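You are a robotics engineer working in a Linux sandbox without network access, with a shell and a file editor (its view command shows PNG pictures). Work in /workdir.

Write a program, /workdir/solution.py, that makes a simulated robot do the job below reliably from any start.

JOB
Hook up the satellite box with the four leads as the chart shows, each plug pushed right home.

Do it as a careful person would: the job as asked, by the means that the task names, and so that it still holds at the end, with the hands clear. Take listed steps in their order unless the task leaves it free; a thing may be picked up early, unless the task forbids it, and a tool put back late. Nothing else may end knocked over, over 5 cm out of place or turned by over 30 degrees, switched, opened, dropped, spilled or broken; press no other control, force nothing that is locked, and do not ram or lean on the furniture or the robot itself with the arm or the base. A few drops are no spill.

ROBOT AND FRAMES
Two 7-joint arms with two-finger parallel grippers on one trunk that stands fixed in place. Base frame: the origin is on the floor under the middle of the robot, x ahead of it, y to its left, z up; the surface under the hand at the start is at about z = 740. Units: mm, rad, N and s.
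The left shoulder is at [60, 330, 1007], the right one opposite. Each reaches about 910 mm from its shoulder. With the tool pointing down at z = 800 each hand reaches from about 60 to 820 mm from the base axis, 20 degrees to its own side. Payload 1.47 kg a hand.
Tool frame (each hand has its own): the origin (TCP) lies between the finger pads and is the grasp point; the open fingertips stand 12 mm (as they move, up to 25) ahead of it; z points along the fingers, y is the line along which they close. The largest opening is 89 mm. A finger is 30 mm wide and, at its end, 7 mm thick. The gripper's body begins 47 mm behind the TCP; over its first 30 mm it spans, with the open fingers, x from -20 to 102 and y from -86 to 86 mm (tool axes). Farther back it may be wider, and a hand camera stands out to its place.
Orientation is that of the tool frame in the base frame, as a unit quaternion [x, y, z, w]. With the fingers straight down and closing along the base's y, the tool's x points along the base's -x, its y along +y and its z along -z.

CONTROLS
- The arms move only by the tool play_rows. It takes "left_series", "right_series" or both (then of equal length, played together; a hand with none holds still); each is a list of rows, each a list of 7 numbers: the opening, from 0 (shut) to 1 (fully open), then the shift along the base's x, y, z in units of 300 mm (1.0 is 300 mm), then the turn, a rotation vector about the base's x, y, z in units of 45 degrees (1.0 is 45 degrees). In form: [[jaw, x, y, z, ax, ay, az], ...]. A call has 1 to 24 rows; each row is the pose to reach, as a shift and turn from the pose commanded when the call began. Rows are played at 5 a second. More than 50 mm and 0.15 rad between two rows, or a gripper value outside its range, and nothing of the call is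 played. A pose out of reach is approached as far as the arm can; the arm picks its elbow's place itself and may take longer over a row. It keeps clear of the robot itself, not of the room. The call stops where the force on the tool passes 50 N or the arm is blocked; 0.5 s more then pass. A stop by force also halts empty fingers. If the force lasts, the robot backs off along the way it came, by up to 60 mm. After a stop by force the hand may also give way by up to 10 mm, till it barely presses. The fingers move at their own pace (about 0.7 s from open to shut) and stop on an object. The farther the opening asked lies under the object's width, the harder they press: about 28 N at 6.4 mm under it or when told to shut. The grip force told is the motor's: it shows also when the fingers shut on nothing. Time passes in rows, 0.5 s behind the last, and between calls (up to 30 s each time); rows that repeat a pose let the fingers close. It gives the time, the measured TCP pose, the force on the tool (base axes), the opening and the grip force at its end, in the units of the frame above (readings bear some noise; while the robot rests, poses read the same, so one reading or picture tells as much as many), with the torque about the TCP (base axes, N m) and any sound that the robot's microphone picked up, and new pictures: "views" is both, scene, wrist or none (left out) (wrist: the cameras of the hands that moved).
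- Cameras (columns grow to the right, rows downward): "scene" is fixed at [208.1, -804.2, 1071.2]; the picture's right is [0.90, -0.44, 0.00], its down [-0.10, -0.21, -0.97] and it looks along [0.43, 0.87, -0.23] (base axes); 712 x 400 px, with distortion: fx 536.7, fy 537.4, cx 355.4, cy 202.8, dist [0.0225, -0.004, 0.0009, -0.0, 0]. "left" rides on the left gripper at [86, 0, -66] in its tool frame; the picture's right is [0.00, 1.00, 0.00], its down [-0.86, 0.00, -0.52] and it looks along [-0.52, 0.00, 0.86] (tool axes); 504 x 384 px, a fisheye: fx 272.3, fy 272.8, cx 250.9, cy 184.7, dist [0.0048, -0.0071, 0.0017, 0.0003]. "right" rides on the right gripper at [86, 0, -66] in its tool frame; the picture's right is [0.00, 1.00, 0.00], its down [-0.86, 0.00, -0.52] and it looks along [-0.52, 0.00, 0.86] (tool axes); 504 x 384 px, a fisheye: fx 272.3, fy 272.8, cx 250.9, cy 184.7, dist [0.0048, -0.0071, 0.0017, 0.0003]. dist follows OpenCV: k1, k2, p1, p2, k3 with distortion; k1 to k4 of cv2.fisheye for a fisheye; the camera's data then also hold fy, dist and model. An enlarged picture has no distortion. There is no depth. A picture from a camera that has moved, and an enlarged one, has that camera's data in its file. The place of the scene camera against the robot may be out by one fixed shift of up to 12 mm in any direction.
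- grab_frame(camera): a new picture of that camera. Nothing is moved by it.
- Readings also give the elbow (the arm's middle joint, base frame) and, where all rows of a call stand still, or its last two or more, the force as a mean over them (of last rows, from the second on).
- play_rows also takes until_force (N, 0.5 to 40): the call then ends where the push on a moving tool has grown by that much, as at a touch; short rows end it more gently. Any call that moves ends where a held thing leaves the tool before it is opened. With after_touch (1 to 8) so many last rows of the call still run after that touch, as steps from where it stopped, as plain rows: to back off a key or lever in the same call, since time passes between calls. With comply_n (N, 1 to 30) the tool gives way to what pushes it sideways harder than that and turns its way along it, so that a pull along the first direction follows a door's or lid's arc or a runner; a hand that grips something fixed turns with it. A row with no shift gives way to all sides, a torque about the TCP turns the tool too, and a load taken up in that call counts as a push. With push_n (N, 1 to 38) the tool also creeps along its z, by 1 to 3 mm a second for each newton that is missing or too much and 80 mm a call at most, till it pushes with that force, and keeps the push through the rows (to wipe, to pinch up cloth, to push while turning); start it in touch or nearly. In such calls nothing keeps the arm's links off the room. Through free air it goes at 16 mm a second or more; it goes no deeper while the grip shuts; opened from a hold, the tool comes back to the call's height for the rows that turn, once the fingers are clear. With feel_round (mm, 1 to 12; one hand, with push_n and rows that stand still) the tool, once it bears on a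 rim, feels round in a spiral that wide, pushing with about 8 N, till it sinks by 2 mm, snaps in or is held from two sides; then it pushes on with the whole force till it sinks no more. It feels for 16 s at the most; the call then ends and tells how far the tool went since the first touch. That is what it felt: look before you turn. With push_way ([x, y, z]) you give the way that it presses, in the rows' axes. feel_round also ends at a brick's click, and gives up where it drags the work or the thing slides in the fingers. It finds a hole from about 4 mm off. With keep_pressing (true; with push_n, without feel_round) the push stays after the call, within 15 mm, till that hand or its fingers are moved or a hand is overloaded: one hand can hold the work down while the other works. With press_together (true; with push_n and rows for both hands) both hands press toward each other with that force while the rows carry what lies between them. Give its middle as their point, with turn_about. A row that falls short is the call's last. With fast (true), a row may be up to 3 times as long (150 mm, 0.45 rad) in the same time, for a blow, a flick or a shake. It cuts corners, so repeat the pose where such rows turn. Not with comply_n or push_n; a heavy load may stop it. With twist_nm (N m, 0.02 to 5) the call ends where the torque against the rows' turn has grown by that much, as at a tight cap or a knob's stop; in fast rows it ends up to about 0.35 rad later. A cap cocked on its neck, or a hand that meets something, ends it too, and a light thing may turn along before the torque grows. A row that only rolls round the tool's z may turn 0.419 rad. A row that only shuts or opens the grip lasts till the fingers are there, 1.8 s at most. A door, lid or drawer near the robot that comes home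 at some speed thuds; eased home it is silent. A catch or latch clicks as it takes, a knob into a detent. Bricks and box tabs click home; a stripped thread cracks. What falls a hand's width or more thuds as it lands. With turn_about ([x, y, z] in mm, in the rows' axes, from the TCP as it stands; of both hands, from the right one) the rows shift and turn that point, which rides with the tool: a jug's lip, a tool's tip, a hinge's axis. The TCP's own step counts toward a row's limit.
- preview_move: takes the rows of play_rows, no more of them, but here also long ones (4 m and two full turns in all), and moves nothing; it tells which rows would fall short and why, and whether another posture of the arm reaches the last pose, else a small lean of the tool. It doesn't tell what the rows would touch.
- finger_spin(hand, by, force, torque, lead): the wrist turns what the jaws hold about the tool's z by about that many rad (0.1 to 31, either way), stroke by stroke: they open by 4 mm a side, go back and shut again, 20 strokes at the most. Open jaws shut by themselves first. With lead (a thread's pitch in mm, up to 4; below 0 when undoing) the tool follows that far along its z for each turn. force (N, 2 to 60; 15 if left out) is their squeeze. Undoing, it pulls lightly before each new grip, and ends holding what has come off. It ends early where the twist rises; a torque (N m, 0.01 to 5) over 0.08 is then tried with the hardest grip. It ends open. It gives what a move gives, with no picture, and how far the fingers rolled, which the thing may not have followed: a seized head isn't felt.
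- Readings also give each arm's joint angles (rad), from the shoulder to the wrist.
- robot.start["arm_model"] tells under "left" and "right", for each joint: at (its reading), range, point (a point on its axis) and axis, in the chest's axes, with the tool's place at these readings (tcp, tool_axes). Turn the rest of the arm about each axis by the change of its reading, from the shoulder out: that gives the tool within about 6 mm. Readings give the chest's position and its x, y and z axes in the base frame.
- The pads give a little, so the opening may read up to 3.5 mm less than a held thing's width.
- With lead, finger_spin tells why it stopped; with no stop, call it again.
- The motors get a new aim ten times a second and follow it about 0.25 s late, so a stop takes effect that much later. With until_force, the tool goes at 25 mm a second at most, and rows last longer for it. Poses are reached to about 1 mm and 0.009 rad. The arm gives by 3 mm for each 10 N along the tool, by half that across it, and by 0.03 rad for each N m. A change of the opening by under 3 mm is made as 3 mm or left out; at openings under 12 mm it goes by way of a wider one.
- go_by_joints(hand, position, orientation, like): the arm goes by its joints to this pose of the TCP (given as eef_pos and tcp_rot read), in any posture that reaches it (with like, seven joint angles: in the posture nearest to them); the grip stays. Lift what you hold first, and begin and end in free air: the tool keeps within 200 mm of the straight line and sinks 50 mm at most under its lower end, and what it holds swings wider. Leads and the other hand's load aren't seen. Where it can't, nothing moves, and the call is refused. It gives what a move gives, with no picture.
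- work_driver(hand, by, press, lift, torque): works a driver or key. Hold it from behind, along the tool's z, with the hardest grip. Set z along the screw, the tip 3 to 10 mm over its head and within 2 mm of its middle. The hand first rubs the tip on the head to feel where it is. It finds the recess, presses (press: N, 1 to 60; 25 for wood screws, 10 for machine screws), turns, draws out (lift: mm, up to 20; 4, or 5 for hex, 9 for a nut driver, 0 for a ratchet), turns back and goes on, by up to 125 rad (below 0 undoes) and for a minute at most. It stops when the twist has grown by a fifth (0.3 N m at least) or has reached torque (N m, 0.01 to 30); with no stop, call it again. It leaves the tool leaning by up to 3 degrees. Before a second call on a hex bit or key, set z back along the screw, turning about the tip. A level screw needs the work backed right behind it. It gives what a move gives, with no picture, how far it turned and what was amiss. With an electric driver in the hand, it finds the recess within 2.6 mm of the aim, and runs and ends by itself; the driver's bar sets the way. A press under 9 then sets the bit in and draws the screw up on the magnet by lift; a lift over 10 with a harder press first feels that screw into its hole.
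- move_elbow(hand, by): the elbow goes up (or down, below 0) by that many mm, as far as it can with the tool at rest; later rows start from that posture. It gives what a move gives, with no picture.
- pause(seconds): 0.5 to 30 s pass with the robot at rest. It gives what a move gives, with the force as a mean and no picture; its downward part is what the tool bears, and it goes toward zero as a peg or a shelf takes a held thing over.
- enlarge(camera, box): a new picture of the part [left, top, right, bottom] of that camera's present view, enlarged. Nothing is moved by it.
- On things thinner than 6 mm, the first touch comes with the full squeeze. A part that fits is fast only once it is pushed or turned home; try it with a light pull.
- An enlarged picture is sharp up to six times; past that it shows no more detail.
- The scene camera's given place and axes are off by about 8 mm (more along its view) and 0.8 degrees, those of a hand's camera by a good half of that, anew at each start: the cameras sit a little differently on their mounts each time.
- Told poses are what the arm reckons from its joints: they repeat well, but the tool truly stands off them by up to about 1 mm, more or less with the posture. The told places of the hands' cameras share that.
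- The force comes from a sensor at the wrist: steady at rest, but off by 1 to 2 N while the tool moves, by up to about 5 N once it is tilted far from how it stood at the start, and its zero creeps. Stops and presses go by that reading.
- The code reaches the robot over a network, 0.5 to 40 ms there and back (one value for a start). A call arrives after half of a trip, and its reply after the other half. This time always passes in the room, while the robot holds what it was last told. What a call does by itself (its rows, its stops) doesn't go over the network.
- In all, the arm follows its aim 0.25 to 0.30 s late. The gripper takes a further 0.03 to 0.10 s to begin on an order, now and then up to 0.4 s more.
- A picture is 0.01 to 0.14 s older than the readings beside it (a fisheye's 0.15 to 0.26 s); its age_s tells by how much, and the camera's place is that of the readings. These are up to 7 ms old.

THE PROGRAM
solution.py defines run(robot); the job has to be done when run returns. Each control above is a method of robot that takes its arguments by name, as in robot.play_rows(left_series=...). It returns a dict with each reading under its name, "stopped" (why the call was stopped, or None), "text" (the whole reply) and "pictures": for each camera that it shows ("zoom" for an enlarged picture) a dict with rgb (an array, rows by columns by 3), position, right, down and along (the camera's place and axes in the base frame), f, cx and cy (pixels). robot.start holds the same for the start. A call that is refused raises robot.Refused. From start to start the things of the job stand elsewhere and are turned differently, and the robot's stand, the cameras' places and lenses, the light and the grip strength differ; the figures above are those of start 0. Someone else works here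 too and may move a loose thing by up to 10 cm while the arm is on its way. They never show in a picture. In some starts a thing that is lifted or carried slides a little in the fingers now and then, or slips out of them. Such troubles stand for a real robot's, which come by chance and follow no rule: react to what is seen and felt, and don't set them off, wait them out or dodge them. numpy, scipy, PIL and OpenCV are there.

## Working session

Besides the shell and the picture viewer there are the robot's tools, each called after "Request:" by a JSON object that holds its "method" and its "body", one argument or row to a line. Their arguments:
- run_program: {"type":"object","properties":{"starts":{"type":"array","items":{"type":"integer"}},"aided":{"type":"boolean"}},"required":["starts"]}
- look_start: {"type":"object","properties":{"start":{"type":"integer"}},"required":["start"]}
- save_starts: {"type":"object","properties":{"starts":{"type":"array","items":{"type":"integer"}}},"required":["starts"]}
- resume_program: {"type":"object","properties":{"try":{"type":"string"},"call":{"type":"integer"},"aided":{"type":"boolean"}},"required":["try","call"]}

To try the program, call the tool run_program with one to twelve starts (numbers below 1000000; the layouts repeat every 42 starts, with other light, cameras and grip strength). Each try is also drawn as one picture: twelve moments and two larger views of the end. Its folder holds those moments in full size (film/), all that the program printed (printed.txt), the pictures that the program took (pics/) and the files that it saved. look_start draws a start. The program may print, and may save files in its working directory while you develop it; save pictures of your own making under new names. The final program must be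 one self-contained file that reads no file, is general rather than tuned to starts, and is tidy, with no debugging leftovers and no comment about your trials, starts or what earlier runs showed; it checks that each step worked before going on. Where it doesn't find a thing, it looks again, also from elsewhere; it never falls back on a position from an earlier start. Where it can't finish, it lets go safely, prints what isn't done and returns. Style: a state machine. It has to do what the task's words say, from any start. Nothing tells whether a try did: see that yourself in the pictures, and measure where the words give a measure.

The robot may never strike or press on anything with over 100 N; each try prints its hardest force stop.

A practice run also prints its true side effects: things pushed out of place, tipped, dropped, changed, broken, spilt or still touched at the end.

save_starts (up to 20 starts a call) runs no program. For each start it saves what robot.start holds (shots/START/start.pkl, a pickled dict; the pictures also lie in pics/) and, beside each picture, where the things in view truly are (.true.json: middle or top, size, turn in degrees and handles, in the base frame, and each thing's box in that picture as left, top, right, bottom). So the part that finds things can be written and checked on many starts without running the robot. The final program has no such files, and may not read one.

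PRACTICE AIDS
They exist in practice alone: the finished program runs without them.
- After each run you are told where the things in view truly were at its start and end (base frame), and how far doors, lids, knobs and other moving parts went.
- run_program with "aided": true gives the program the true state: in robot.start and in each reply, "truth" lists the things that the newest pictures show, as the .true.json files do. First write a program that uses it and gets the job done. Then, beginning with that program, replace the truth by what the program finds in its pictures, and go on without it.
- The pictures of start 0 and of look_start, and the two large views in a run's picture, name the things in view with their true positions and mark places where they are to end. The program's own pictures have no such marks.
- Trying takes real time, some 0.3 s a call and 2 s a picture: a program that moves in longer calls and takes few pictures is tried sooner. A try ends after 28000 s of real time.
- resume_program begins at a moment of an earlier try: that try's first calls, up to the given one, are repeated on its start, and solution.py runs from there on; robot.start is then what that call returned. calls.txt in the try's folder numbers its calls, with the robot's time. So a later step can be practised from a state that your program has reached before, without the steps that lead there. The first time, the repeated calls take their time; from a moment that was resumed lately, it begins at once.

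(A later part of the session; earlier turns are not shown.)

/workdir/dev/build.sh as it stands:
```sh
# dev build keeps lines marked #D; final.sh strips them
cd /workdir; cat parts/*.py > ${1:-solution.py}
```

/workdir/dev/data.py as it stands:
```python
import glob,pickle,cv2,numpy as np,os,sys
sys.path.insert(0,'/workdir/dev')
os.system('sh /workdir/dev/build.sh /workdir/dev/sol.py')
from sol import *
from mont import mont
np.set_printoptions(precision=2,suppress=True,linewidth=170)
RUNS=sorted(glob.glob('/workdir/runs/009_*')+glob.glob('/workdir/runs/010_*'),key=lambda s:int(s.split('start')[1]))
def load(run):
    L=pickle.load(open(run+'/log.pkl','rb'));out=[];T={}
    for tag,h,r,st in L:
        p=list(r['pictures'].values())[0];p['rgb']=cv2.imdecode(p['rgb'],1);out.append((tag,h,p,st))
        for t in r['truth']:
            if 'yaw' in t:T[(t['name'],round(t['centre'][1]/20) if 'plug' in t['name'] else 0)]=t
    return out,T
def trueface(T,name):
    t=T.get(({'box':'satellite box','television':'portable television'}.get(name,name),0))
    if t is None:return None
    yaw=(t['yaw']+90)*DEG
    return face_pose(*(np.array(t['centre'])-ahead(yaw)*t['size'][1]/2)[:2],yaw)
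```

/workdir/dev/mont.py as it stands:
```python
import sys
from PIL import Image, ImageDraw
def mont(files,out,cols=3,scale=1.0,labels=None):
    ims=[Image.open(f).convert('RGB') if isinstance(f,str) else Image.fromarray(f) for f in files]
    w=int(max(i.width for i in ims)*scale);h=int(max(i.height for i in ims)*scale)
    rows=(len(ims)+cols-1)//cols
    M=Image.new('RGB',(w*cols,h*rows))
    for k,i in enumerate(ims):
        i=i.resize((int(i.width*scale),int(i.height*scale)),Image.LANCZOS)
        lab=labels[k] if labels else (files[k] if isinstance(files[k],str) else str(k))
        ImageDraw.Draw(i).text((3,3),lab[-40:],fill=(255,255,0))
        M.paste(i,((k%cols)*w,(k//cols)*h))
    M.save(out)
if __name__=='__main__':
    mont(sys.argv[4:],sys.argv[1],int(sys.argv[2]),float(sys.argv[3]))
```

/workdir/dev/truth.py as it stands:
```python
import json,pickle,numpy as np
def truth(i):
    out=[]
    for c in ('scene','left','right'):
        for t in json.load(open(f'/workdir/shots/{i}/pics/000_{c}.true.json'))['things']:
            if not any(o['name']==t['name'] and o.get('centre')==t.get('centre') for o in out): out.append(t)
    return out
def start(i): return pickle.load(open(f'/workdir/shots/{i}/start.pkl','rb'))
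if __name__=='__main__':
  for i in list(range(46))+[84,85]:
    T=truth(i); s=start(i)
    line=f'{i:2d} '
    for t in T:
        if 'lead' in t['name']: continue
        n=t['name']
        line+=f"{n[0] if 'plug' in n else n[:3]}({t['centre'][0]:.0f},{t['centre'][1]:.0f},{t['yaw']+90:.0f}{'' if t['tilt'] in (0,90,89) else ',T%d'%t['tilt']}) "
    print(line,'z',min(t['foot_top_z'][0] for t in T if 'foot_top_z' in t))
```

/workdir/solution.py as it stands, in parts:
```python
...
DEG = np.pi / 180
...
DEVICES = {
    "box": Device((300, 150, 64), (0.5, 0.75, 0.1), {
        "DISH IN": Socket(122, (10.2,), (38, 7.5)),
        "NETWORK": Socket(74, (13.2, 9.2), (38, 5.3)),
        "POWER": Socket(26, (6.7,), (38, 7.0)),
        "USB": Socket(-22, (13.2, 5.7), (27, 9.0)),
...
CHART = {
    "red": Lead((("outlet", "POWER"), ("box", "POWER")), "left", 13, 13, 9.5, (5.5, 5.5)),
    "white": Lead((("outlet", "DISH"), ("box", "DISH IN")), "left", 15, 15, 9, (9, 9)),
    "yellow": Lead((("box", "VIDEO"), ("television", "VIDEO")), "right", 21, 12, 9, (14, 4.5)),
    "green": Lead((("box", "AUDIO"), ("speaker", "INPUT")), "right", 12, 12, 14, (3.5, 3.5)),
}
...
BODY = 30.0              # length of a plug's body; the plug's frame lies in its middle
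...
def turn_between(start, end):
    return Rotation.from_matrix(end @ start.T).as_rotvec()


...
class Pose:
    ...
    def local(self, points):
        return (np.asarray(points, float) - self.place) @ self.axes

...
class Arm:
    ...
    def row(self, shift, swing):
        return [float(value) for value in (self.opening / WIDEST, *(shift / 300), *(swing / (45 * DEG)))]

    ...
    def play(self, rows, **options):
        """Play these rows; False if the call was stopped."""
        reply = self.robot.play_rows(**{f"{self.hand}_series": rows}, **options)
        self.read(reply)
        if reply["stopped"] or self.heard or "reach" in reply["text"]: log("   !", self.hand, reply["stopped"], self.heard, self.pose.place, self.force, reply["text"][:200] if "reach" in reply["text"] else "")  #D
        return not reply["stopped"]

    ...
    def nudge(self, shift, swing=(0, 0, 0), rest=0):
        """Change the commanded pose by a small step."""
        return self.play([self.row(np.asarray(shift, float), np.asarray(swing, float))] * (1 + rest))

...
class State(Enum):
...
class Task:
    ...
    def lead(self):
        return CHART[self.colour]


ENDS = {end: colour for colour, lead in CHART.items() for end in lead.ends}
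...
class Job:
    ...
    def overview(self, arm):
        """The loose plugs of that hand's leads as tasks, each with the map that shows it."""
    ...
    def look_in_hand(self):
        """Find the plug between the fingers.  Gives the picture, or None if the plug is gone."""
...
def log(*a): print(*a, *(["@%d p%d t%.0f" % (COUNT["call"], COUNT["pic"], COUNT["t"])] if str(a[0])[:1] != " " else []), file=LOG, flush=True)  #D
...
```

```bash
cd /workdir
cat > dev/t1.py <<'E'
from data import *
from truth import truth,start
for i in range(42):
    T={(t['name'],0):t for t in truth(i)};s=f'{i}'
    for n in ('television','speaker'):
        f=trueface(T,n)
        if f is None: s+=' --';continue
        w,d,h=DEVICES[n].size;p=f([15,w/2-15,h-36]);s+=f' {n[:2]} {p[:2].round()} {np.linalg.norm(p-[60,330,1007]):.0f}'
    print(s,end=' | ' if i%3<2 else '\n')
E
(cd dev; python3 t1.py); cat > dev/exp1.py <<'E'
class Job(Job):
    plan=[("television","VIDEO"),("speaker","INPUT"),("box","VIDEO"),("box","AUDIO")]
    def choose(self):
        if not self.plan: return State.FINISH
        end=self.plan.pop(0)
        self.task=[t for t,m in self.overview(self.arms[CHART[ENDS[end]].hand]) if t.end==end][0]
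        return State.MEASURE
    def push(self):
        arm, task = self.arm, self.task
        socket, nose = task.socket, task.lead.nose
        zero, snapped = arm.force, False
        sh=[6,9,13,18,25]
        def dev(): return [t['centre'][0] for t in arm.reply['truth'] if task.end[0] in t['name']]
        for _ in range(70):
            tip = socket.local((arm.pose @ task.held)([BODY / 2 + nose, 0, 0]))
            if tip[0] < -3: zero = arm.force
            force = (arm.force - zero) @ socket.axes
            swing = turn_between((arm.pose @ task.held).axes, socket.axes)
            snapped |= "snap" in arm.heard
            log("      ", tip, force, swing @ socket.axes / DEG, arm.heard, dev(), np.array(arm.reply[arm.hand+'_ft_torque'])*100)
            if snapped or not sh: break
            if tip[0] < 2 and -force[0] < 2:
                step = np.r_[np.clip(-tip[0] / 3, 1.2, 4), -0.4 * tip[1:]]
                arm.nudge(socket.axes @ step, 0.5 * swing * (tip[0] < -4), rest=2)
            elif -force[0]>10.5:
                d=sh.pop(0);log('    shove',d)
                arm.play([arm.row(socket.axes@[d,0,0],np.zeros(3))]*4,fast=True)
            else:
                arm.nudge(socket.axes @ np.r_[1.2, 0.1 * force[1:]], rest=2)
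        log("   PUSHED", task.colour, task.end, snapped, tip, force)
        self.look_in_hand()
        for _ in range(5):
            force = (arm.force - zero) @ socket.axes
            arm.nudge(socket.axes @ (force * [0.4, 0.15, 0.2]), rest=2)
        return State.RELEASE
E
cat parts/*.py dev/exp1.py > solution.py
```

```text
0 te [ 700.00 -146.00] 823 -- | 1 te [ 608.00 -252.00] 825 sp [ 577.00 -438.00] 945 | 2 te [526.00 -49.00] 635 sp [ 519.00 -241.00] 756
3 -- -- | 4 te [ 700.00 -146.00] 823 -- | 5 te [655.00 -46.00] 733 sp [ 624.00 -224.00] 812
6 te [636.00 -46.00] 717 sp [ 614.00 -246.00] 821 | 7 te [ 600.00 -196.00] 780 sp [ 653.00 -381.00] 945 | 8 te [ 551.00 -191.00] 744 sp [ 606.00 -385.00] 919
9 te [ 572.00 -103.00] 701 sp [ 605.00 -291.00] 847 | 10 te [ 650.00 -146.00] 784 sp [ 709.00 -322.00] 939 | 11 te [ 601.00 -142.00] 746 --
12 te [ 657.00 -187.00] 815 sp [ 617.00 -366.00] 911 | 13 -- -- | 14 te [ 690.00 -148.00] 817 sp [ 688.00 -332.00] 932
15 -- -- | 16 te [ 716.00 -204.00] 870 -- | 17 -- --
18 te [ 574.00 -144.00] 728 sp [ 661.00 -337.00] 917 | 19 te [ 548.00 -196.00] 746 -- | 20 -- --
21 -- -- | 22 te [ 648.00 -156.00] 789 -- | 23 te [ 580.00 -253.00] 807 sp [ 599.00 -445.00] 962
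24 te [691.00 -97.00] 789 -- | 25 -- -- | 26 -- --
27 -- -- | 28 te [541.00 -42.00] 642 sp [ 627.00 -231.00] 819 | 29 te [ 548.00 -195.00] 745 sp [ 596.00 -398.00] 923
30 te [ 692.00 -101.00] 792 sp [ 764.00 -290.00] 957 | 31 -- -- | 32 te [ 603.00 -141.00] 747 sp [ 673.00 -334.00] 923
33 te [ 650.00 -196.00] 816 -- | 34 te [ 512.00 -194.00] 722 sp [ 544.00 -394.00] 891 | 35 te [ 574.00 -138.00] 724 --
36 te [663.00 -87.00] 761 sp [ 619.00 -277.00] 846 | 37 te [ 606.00 -238.00] 814 -- | 38 -- --
39 -- -- | 40 te [600.00 -96.00] 717 sp [ 650.00 -284.00] 872 | 41 -- --
```

Request:
{"method": "run_program", "body": {
  "starts": [17,38],
  "aided": true
}}

```text
start 17: the program ran to its end; ended at 281 s after 223 calls; force stops 0; side effects: none; picture: runs/013_start17/film.png
truly, at the start (base frame, mm): red lead middle [473.0, 181.0, 742.0]; red plug middle [597.0, 322.0, 746.0], turned -91.0 degrees; red plug middle [590.0, 33.0, 746.0], turned -91.0 degrees; white lead middle [538.0, 183.0, 743.0]; white plug middle [636.0, 242.0, 747.0], turned -103.0 degrees; white plug middle [600.0, 86.0, 747.0], turned -103.0 degrees; yellow lead middle [489.0, -179.0, 743.0]; yellow plug middle [575.0, -102.0, 746.0], turned -92.0 degrees; yellow plug middle [569.0, -262.0, 746.0], turned -92.0 degrees; green lead middle [367.0, -185.0, 712.0]; green plug middle [482.0, -12.0, 748.0], turned -88.0 degrees; green plug middle [484.0, -356.0, 748.0], turned -91.0 degrees
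truly, at the end (base frame, mm): red lead middle [473.0, 181.0, 742.0]; red plug middle [597.0, 322.0, 746.0], turned -91.0 degrees; red plug middle [590.0, 33.0, 746.0], turned -91.0 degrees; white lead middle [538.0, 183.0, 743.0]; white plug middle [636.0, 242.0, 747.0], turned -103.0 degrees; white plug middle [600.0, 86.0, 747.0], turned -103.0 degrees; yellow lead middle [579.0, -160.0, 759.0]; yellow plug middle [665.0, -111.0, 776.0], turned -86.0 degrees; yellow plug middle [666.0, -211.0, 776.0], turned -96.0 degrees; green lead middle [549.0, -236.0, 751.0]; green plug middle [663.0, -62.0, 776.0], turned -85.0 degrees; green plug middle [696.0, -416.0, 776.0], turned -105.0 degrees
Not done: the red lead is not in the outlet's POWER socket.
Not done: the red lead is not in the box's POWER socket.
Not done: the white lead is not in the outlet's DISH socket.
Not done: the white lead is not in the box's DISH IN socket.

start 38: the program ran to its end; ended at 261 s after 221 calls; force stops 0; side effects: none; picture: runs/013_start38/film.png
truly, at the start (base frame, mm): red lead middle [525.0, 234.0, 742.0]; red plug middle [637.0, 386.0, 746.0], turned -87.0 degrees; red plug middle [654.0, 96.0, 746.0], turned -87.0 degrees; white lead middle [536.0, 225.0, 743.0]; white plug middle [585.0, 329.0, 747.0], turned -69.0 degrees; white plug middle [642.0, 179.0, 747.0], turned -69.0 degrees; yellow lead middle [525.0, -111.0, 743.0]; yellow plug middle [630.0, -64.0, 746.0], turned -110.0 degrees; yellow plug middle [576.0, -214.0, 746.0], turned -110.0 degrees; green lead middle [493.0, -147.0, 742.0]; green plug middle [624.0, 25.0, 746.0], turned -91.0 degrees; green plug middle [615.0, -325.0, 746.0], turned -91.0 degrees
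truly, at the end (base frame, mm): red lead middle [525.0, 234.0, 742.0]; red plug middle [637.0, 386.0, 746.0], turned -87.0 degrees; red plug middle [654.0, 96.0, 746.0], turned -87.0 degrees; white lead middle [536.0, 225.0, 743.0]; white plug middle [585.0, 329.0, 747.0], turned -69.0 degrees; white plug middle [642.0, 179.0, 747.0], turned -69.0 degrees; yellow lead middle [620.0, -121.0, 761.0]; yellow plug middle [689.0, -63.0, 776.0], turned -92.0 degrees; yellow plug middle [720.0, -170.0, 776.0], turned -90.0 degrees; green lead middle [568.0, -185.0, 752.0]; green plug middle [693.0, -14.0, 776.0], turned -91.0 degrees; green plug middle [697.0, -361.0, 776.0], turned -90.0 degrees
Not done: the red lead is not in the outlet's POWER socket.
Not done: the red lead is not in the box's POWER socket.
Not done: the white lead is not in the outlet's DISH socket.
Not done: the white lead is not in the box's DISH IN socket.
```

```bash
cd /workdir/runs; grep -h -B1 -A2 -E 'shove' 013*/log.txt | grep -v '^--' | cut -c1-110
```

```text
       [2.7 0.3 0.3] [-12.9  -1.8   3.6] [ 0.5 -0.8  0.2]  [740.0] [-2.0  7.0 -3.0]
    shove 6
       [5.7 1.0 0.0] [-17.4  -1.9   5.6] [ 0.5 -1.0  0.2]  [741.0] [-1.0 13.0 -5.0]
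    shove 9
       [17.4  3.5 -0.1] [-12.9   1.3   3.8] [ 0.2 -0.7 -0.2]  [749.0] [5.0 7.0 7.0]
    shove 13
   ! right None snap [ 655.0 -209.3  799.7] [-14.0   3.3   2.5] 
       [29.8  3.9 -1.1] [-13.4   2.1   2.9] [ 0.1 -1.0  0.2] snap [758.0] [  6.0  22.0 -10.0]
       [ 3.2 -0.0 -0.2] [-11.6  -2.1   2.1] [ 0.3 -0.6  0.2]  [741.0] [-9.0  9.0 -7.0]
    shove 6
       [ 5.7  0.0 -0.4] [-18.9  -3.1   4.9] [ 0.5 -1.1  0.3]  [741.0] [-13.0  17.0 -10.0]
    shove 9
   ! right None snap [ 650.8 -111.6  800.8] [-22.8  -7.0   6.6] 
       [13.2 -0.8 -1.2] [-22.4  -5.8   6.5] [ 0.7 -1.3  0.1] snap [743.0] [-22.0  28.0   3.0]
       [8.4 0.1 0.0] [-11.0  -2.1   2.7] [ 0.3 -0.7 -0.2]  [743.0] [-10.0   5.0  -6.0]
    shove 6
       [10.0  0.3 -0.1] [-20.6  -4.7   5.9] [ 0.4 -1.1 -0.1]  [743.0] [-19.0  17.0 -18.0]
    shove 9
   ! right None snap [648.7 -62.6 800.4] [-27.4  -8.6   8.0] 
       [16.4 -0.1 -0.9] [-27.3  -6.5   7.9] [ 0.6 -1.7 -0.2] snap [745.0] [-23.0  39.0 -10.0]
       [3.6 0.2 0.2] [-11.1  -0.6   3.3] [-0.0 -0.4 -0.3]  [816.0] [-2.0  8.0 -2.0]
    shove 6
   ! right None snap [ 708.2 -169.8  799.8] [-13.5  -0.6   3.7] 
       [9.8 1.0 0.4] [-13.2  -0.5   4.0] [-0.0 -0.4 -0.3] snap [817.0] [2.0 8.0 3.0]
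       [ 9.2  0.1 -0.3] [-11.5   0.5   2.4] [ 0.4 -0.7 -0.0]  [781.0] [ 5.0 17.0  4.0]
    shove 6
   ! right None snap [ 683.0 -361.4  800.9] [-15.6   0.8   4.2] 
       [13.7  0.0 -0.5] [-15.6   1.0   4.8] [ 0.4 -0.9 -0.0] snap [781.0] [ 1.0 14.0  4.0]
       [ 2.8  0.2 -0.1] [-11.6  -2.2   2.5] [ 0.2 -0.7  0.0]  [779.0] [-6.0 15.0 -8.0]
    shove 6
       [ 4.5 -0.0 -0.2] [-19.8  -5.3   6.2] [ 0.4 -1.2  0.2]  [779.0] [-11.0  25.0 -16.0]
    shove 9
   ! right None snap [677.3 -62.6 800.7] [-17.6  -3.9   4.5] 
       [14.9 -0.2 -0.7] [-17.1  -4.2   4.8] [ 0.5 -1.2 -0.0] snap [782.0] [-9.0 23.0 -8.0]
       [ 9.4  0.3 -0.1] [-12.5  -3.1   1.7] [ 0.3 -0.7 -0.1]  [782.0] [-2.0 18.0 -8.0]
    shove 6
   ! right None snap [679.2 -13.8 800.4] [-14.2  -3.2   2.2] 
       [14.2  0.3 -0.4] [-13.8  -3.1   2.4] [ 0.3 -0.8 -0.2] snap [782.0] [ -5.0  23.0 -10.0]
```

```bash
cd /workdir
ls runs/011_start2/pics | tail -4; ls runs/011_start2/pics | head -8; python3 dev/mont.py v/a.png 4 0.9 $(ls runs/011_start2/pics/*zoom*.png | tail -8)
```

```text
581_zoom.json
581_zoom.png
585_left.json
585_left.png
000_left.json
000_left.png
000_right.json
000_right.png
000_scene.json
000_scene.png
002_left.json
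002_left.png
```

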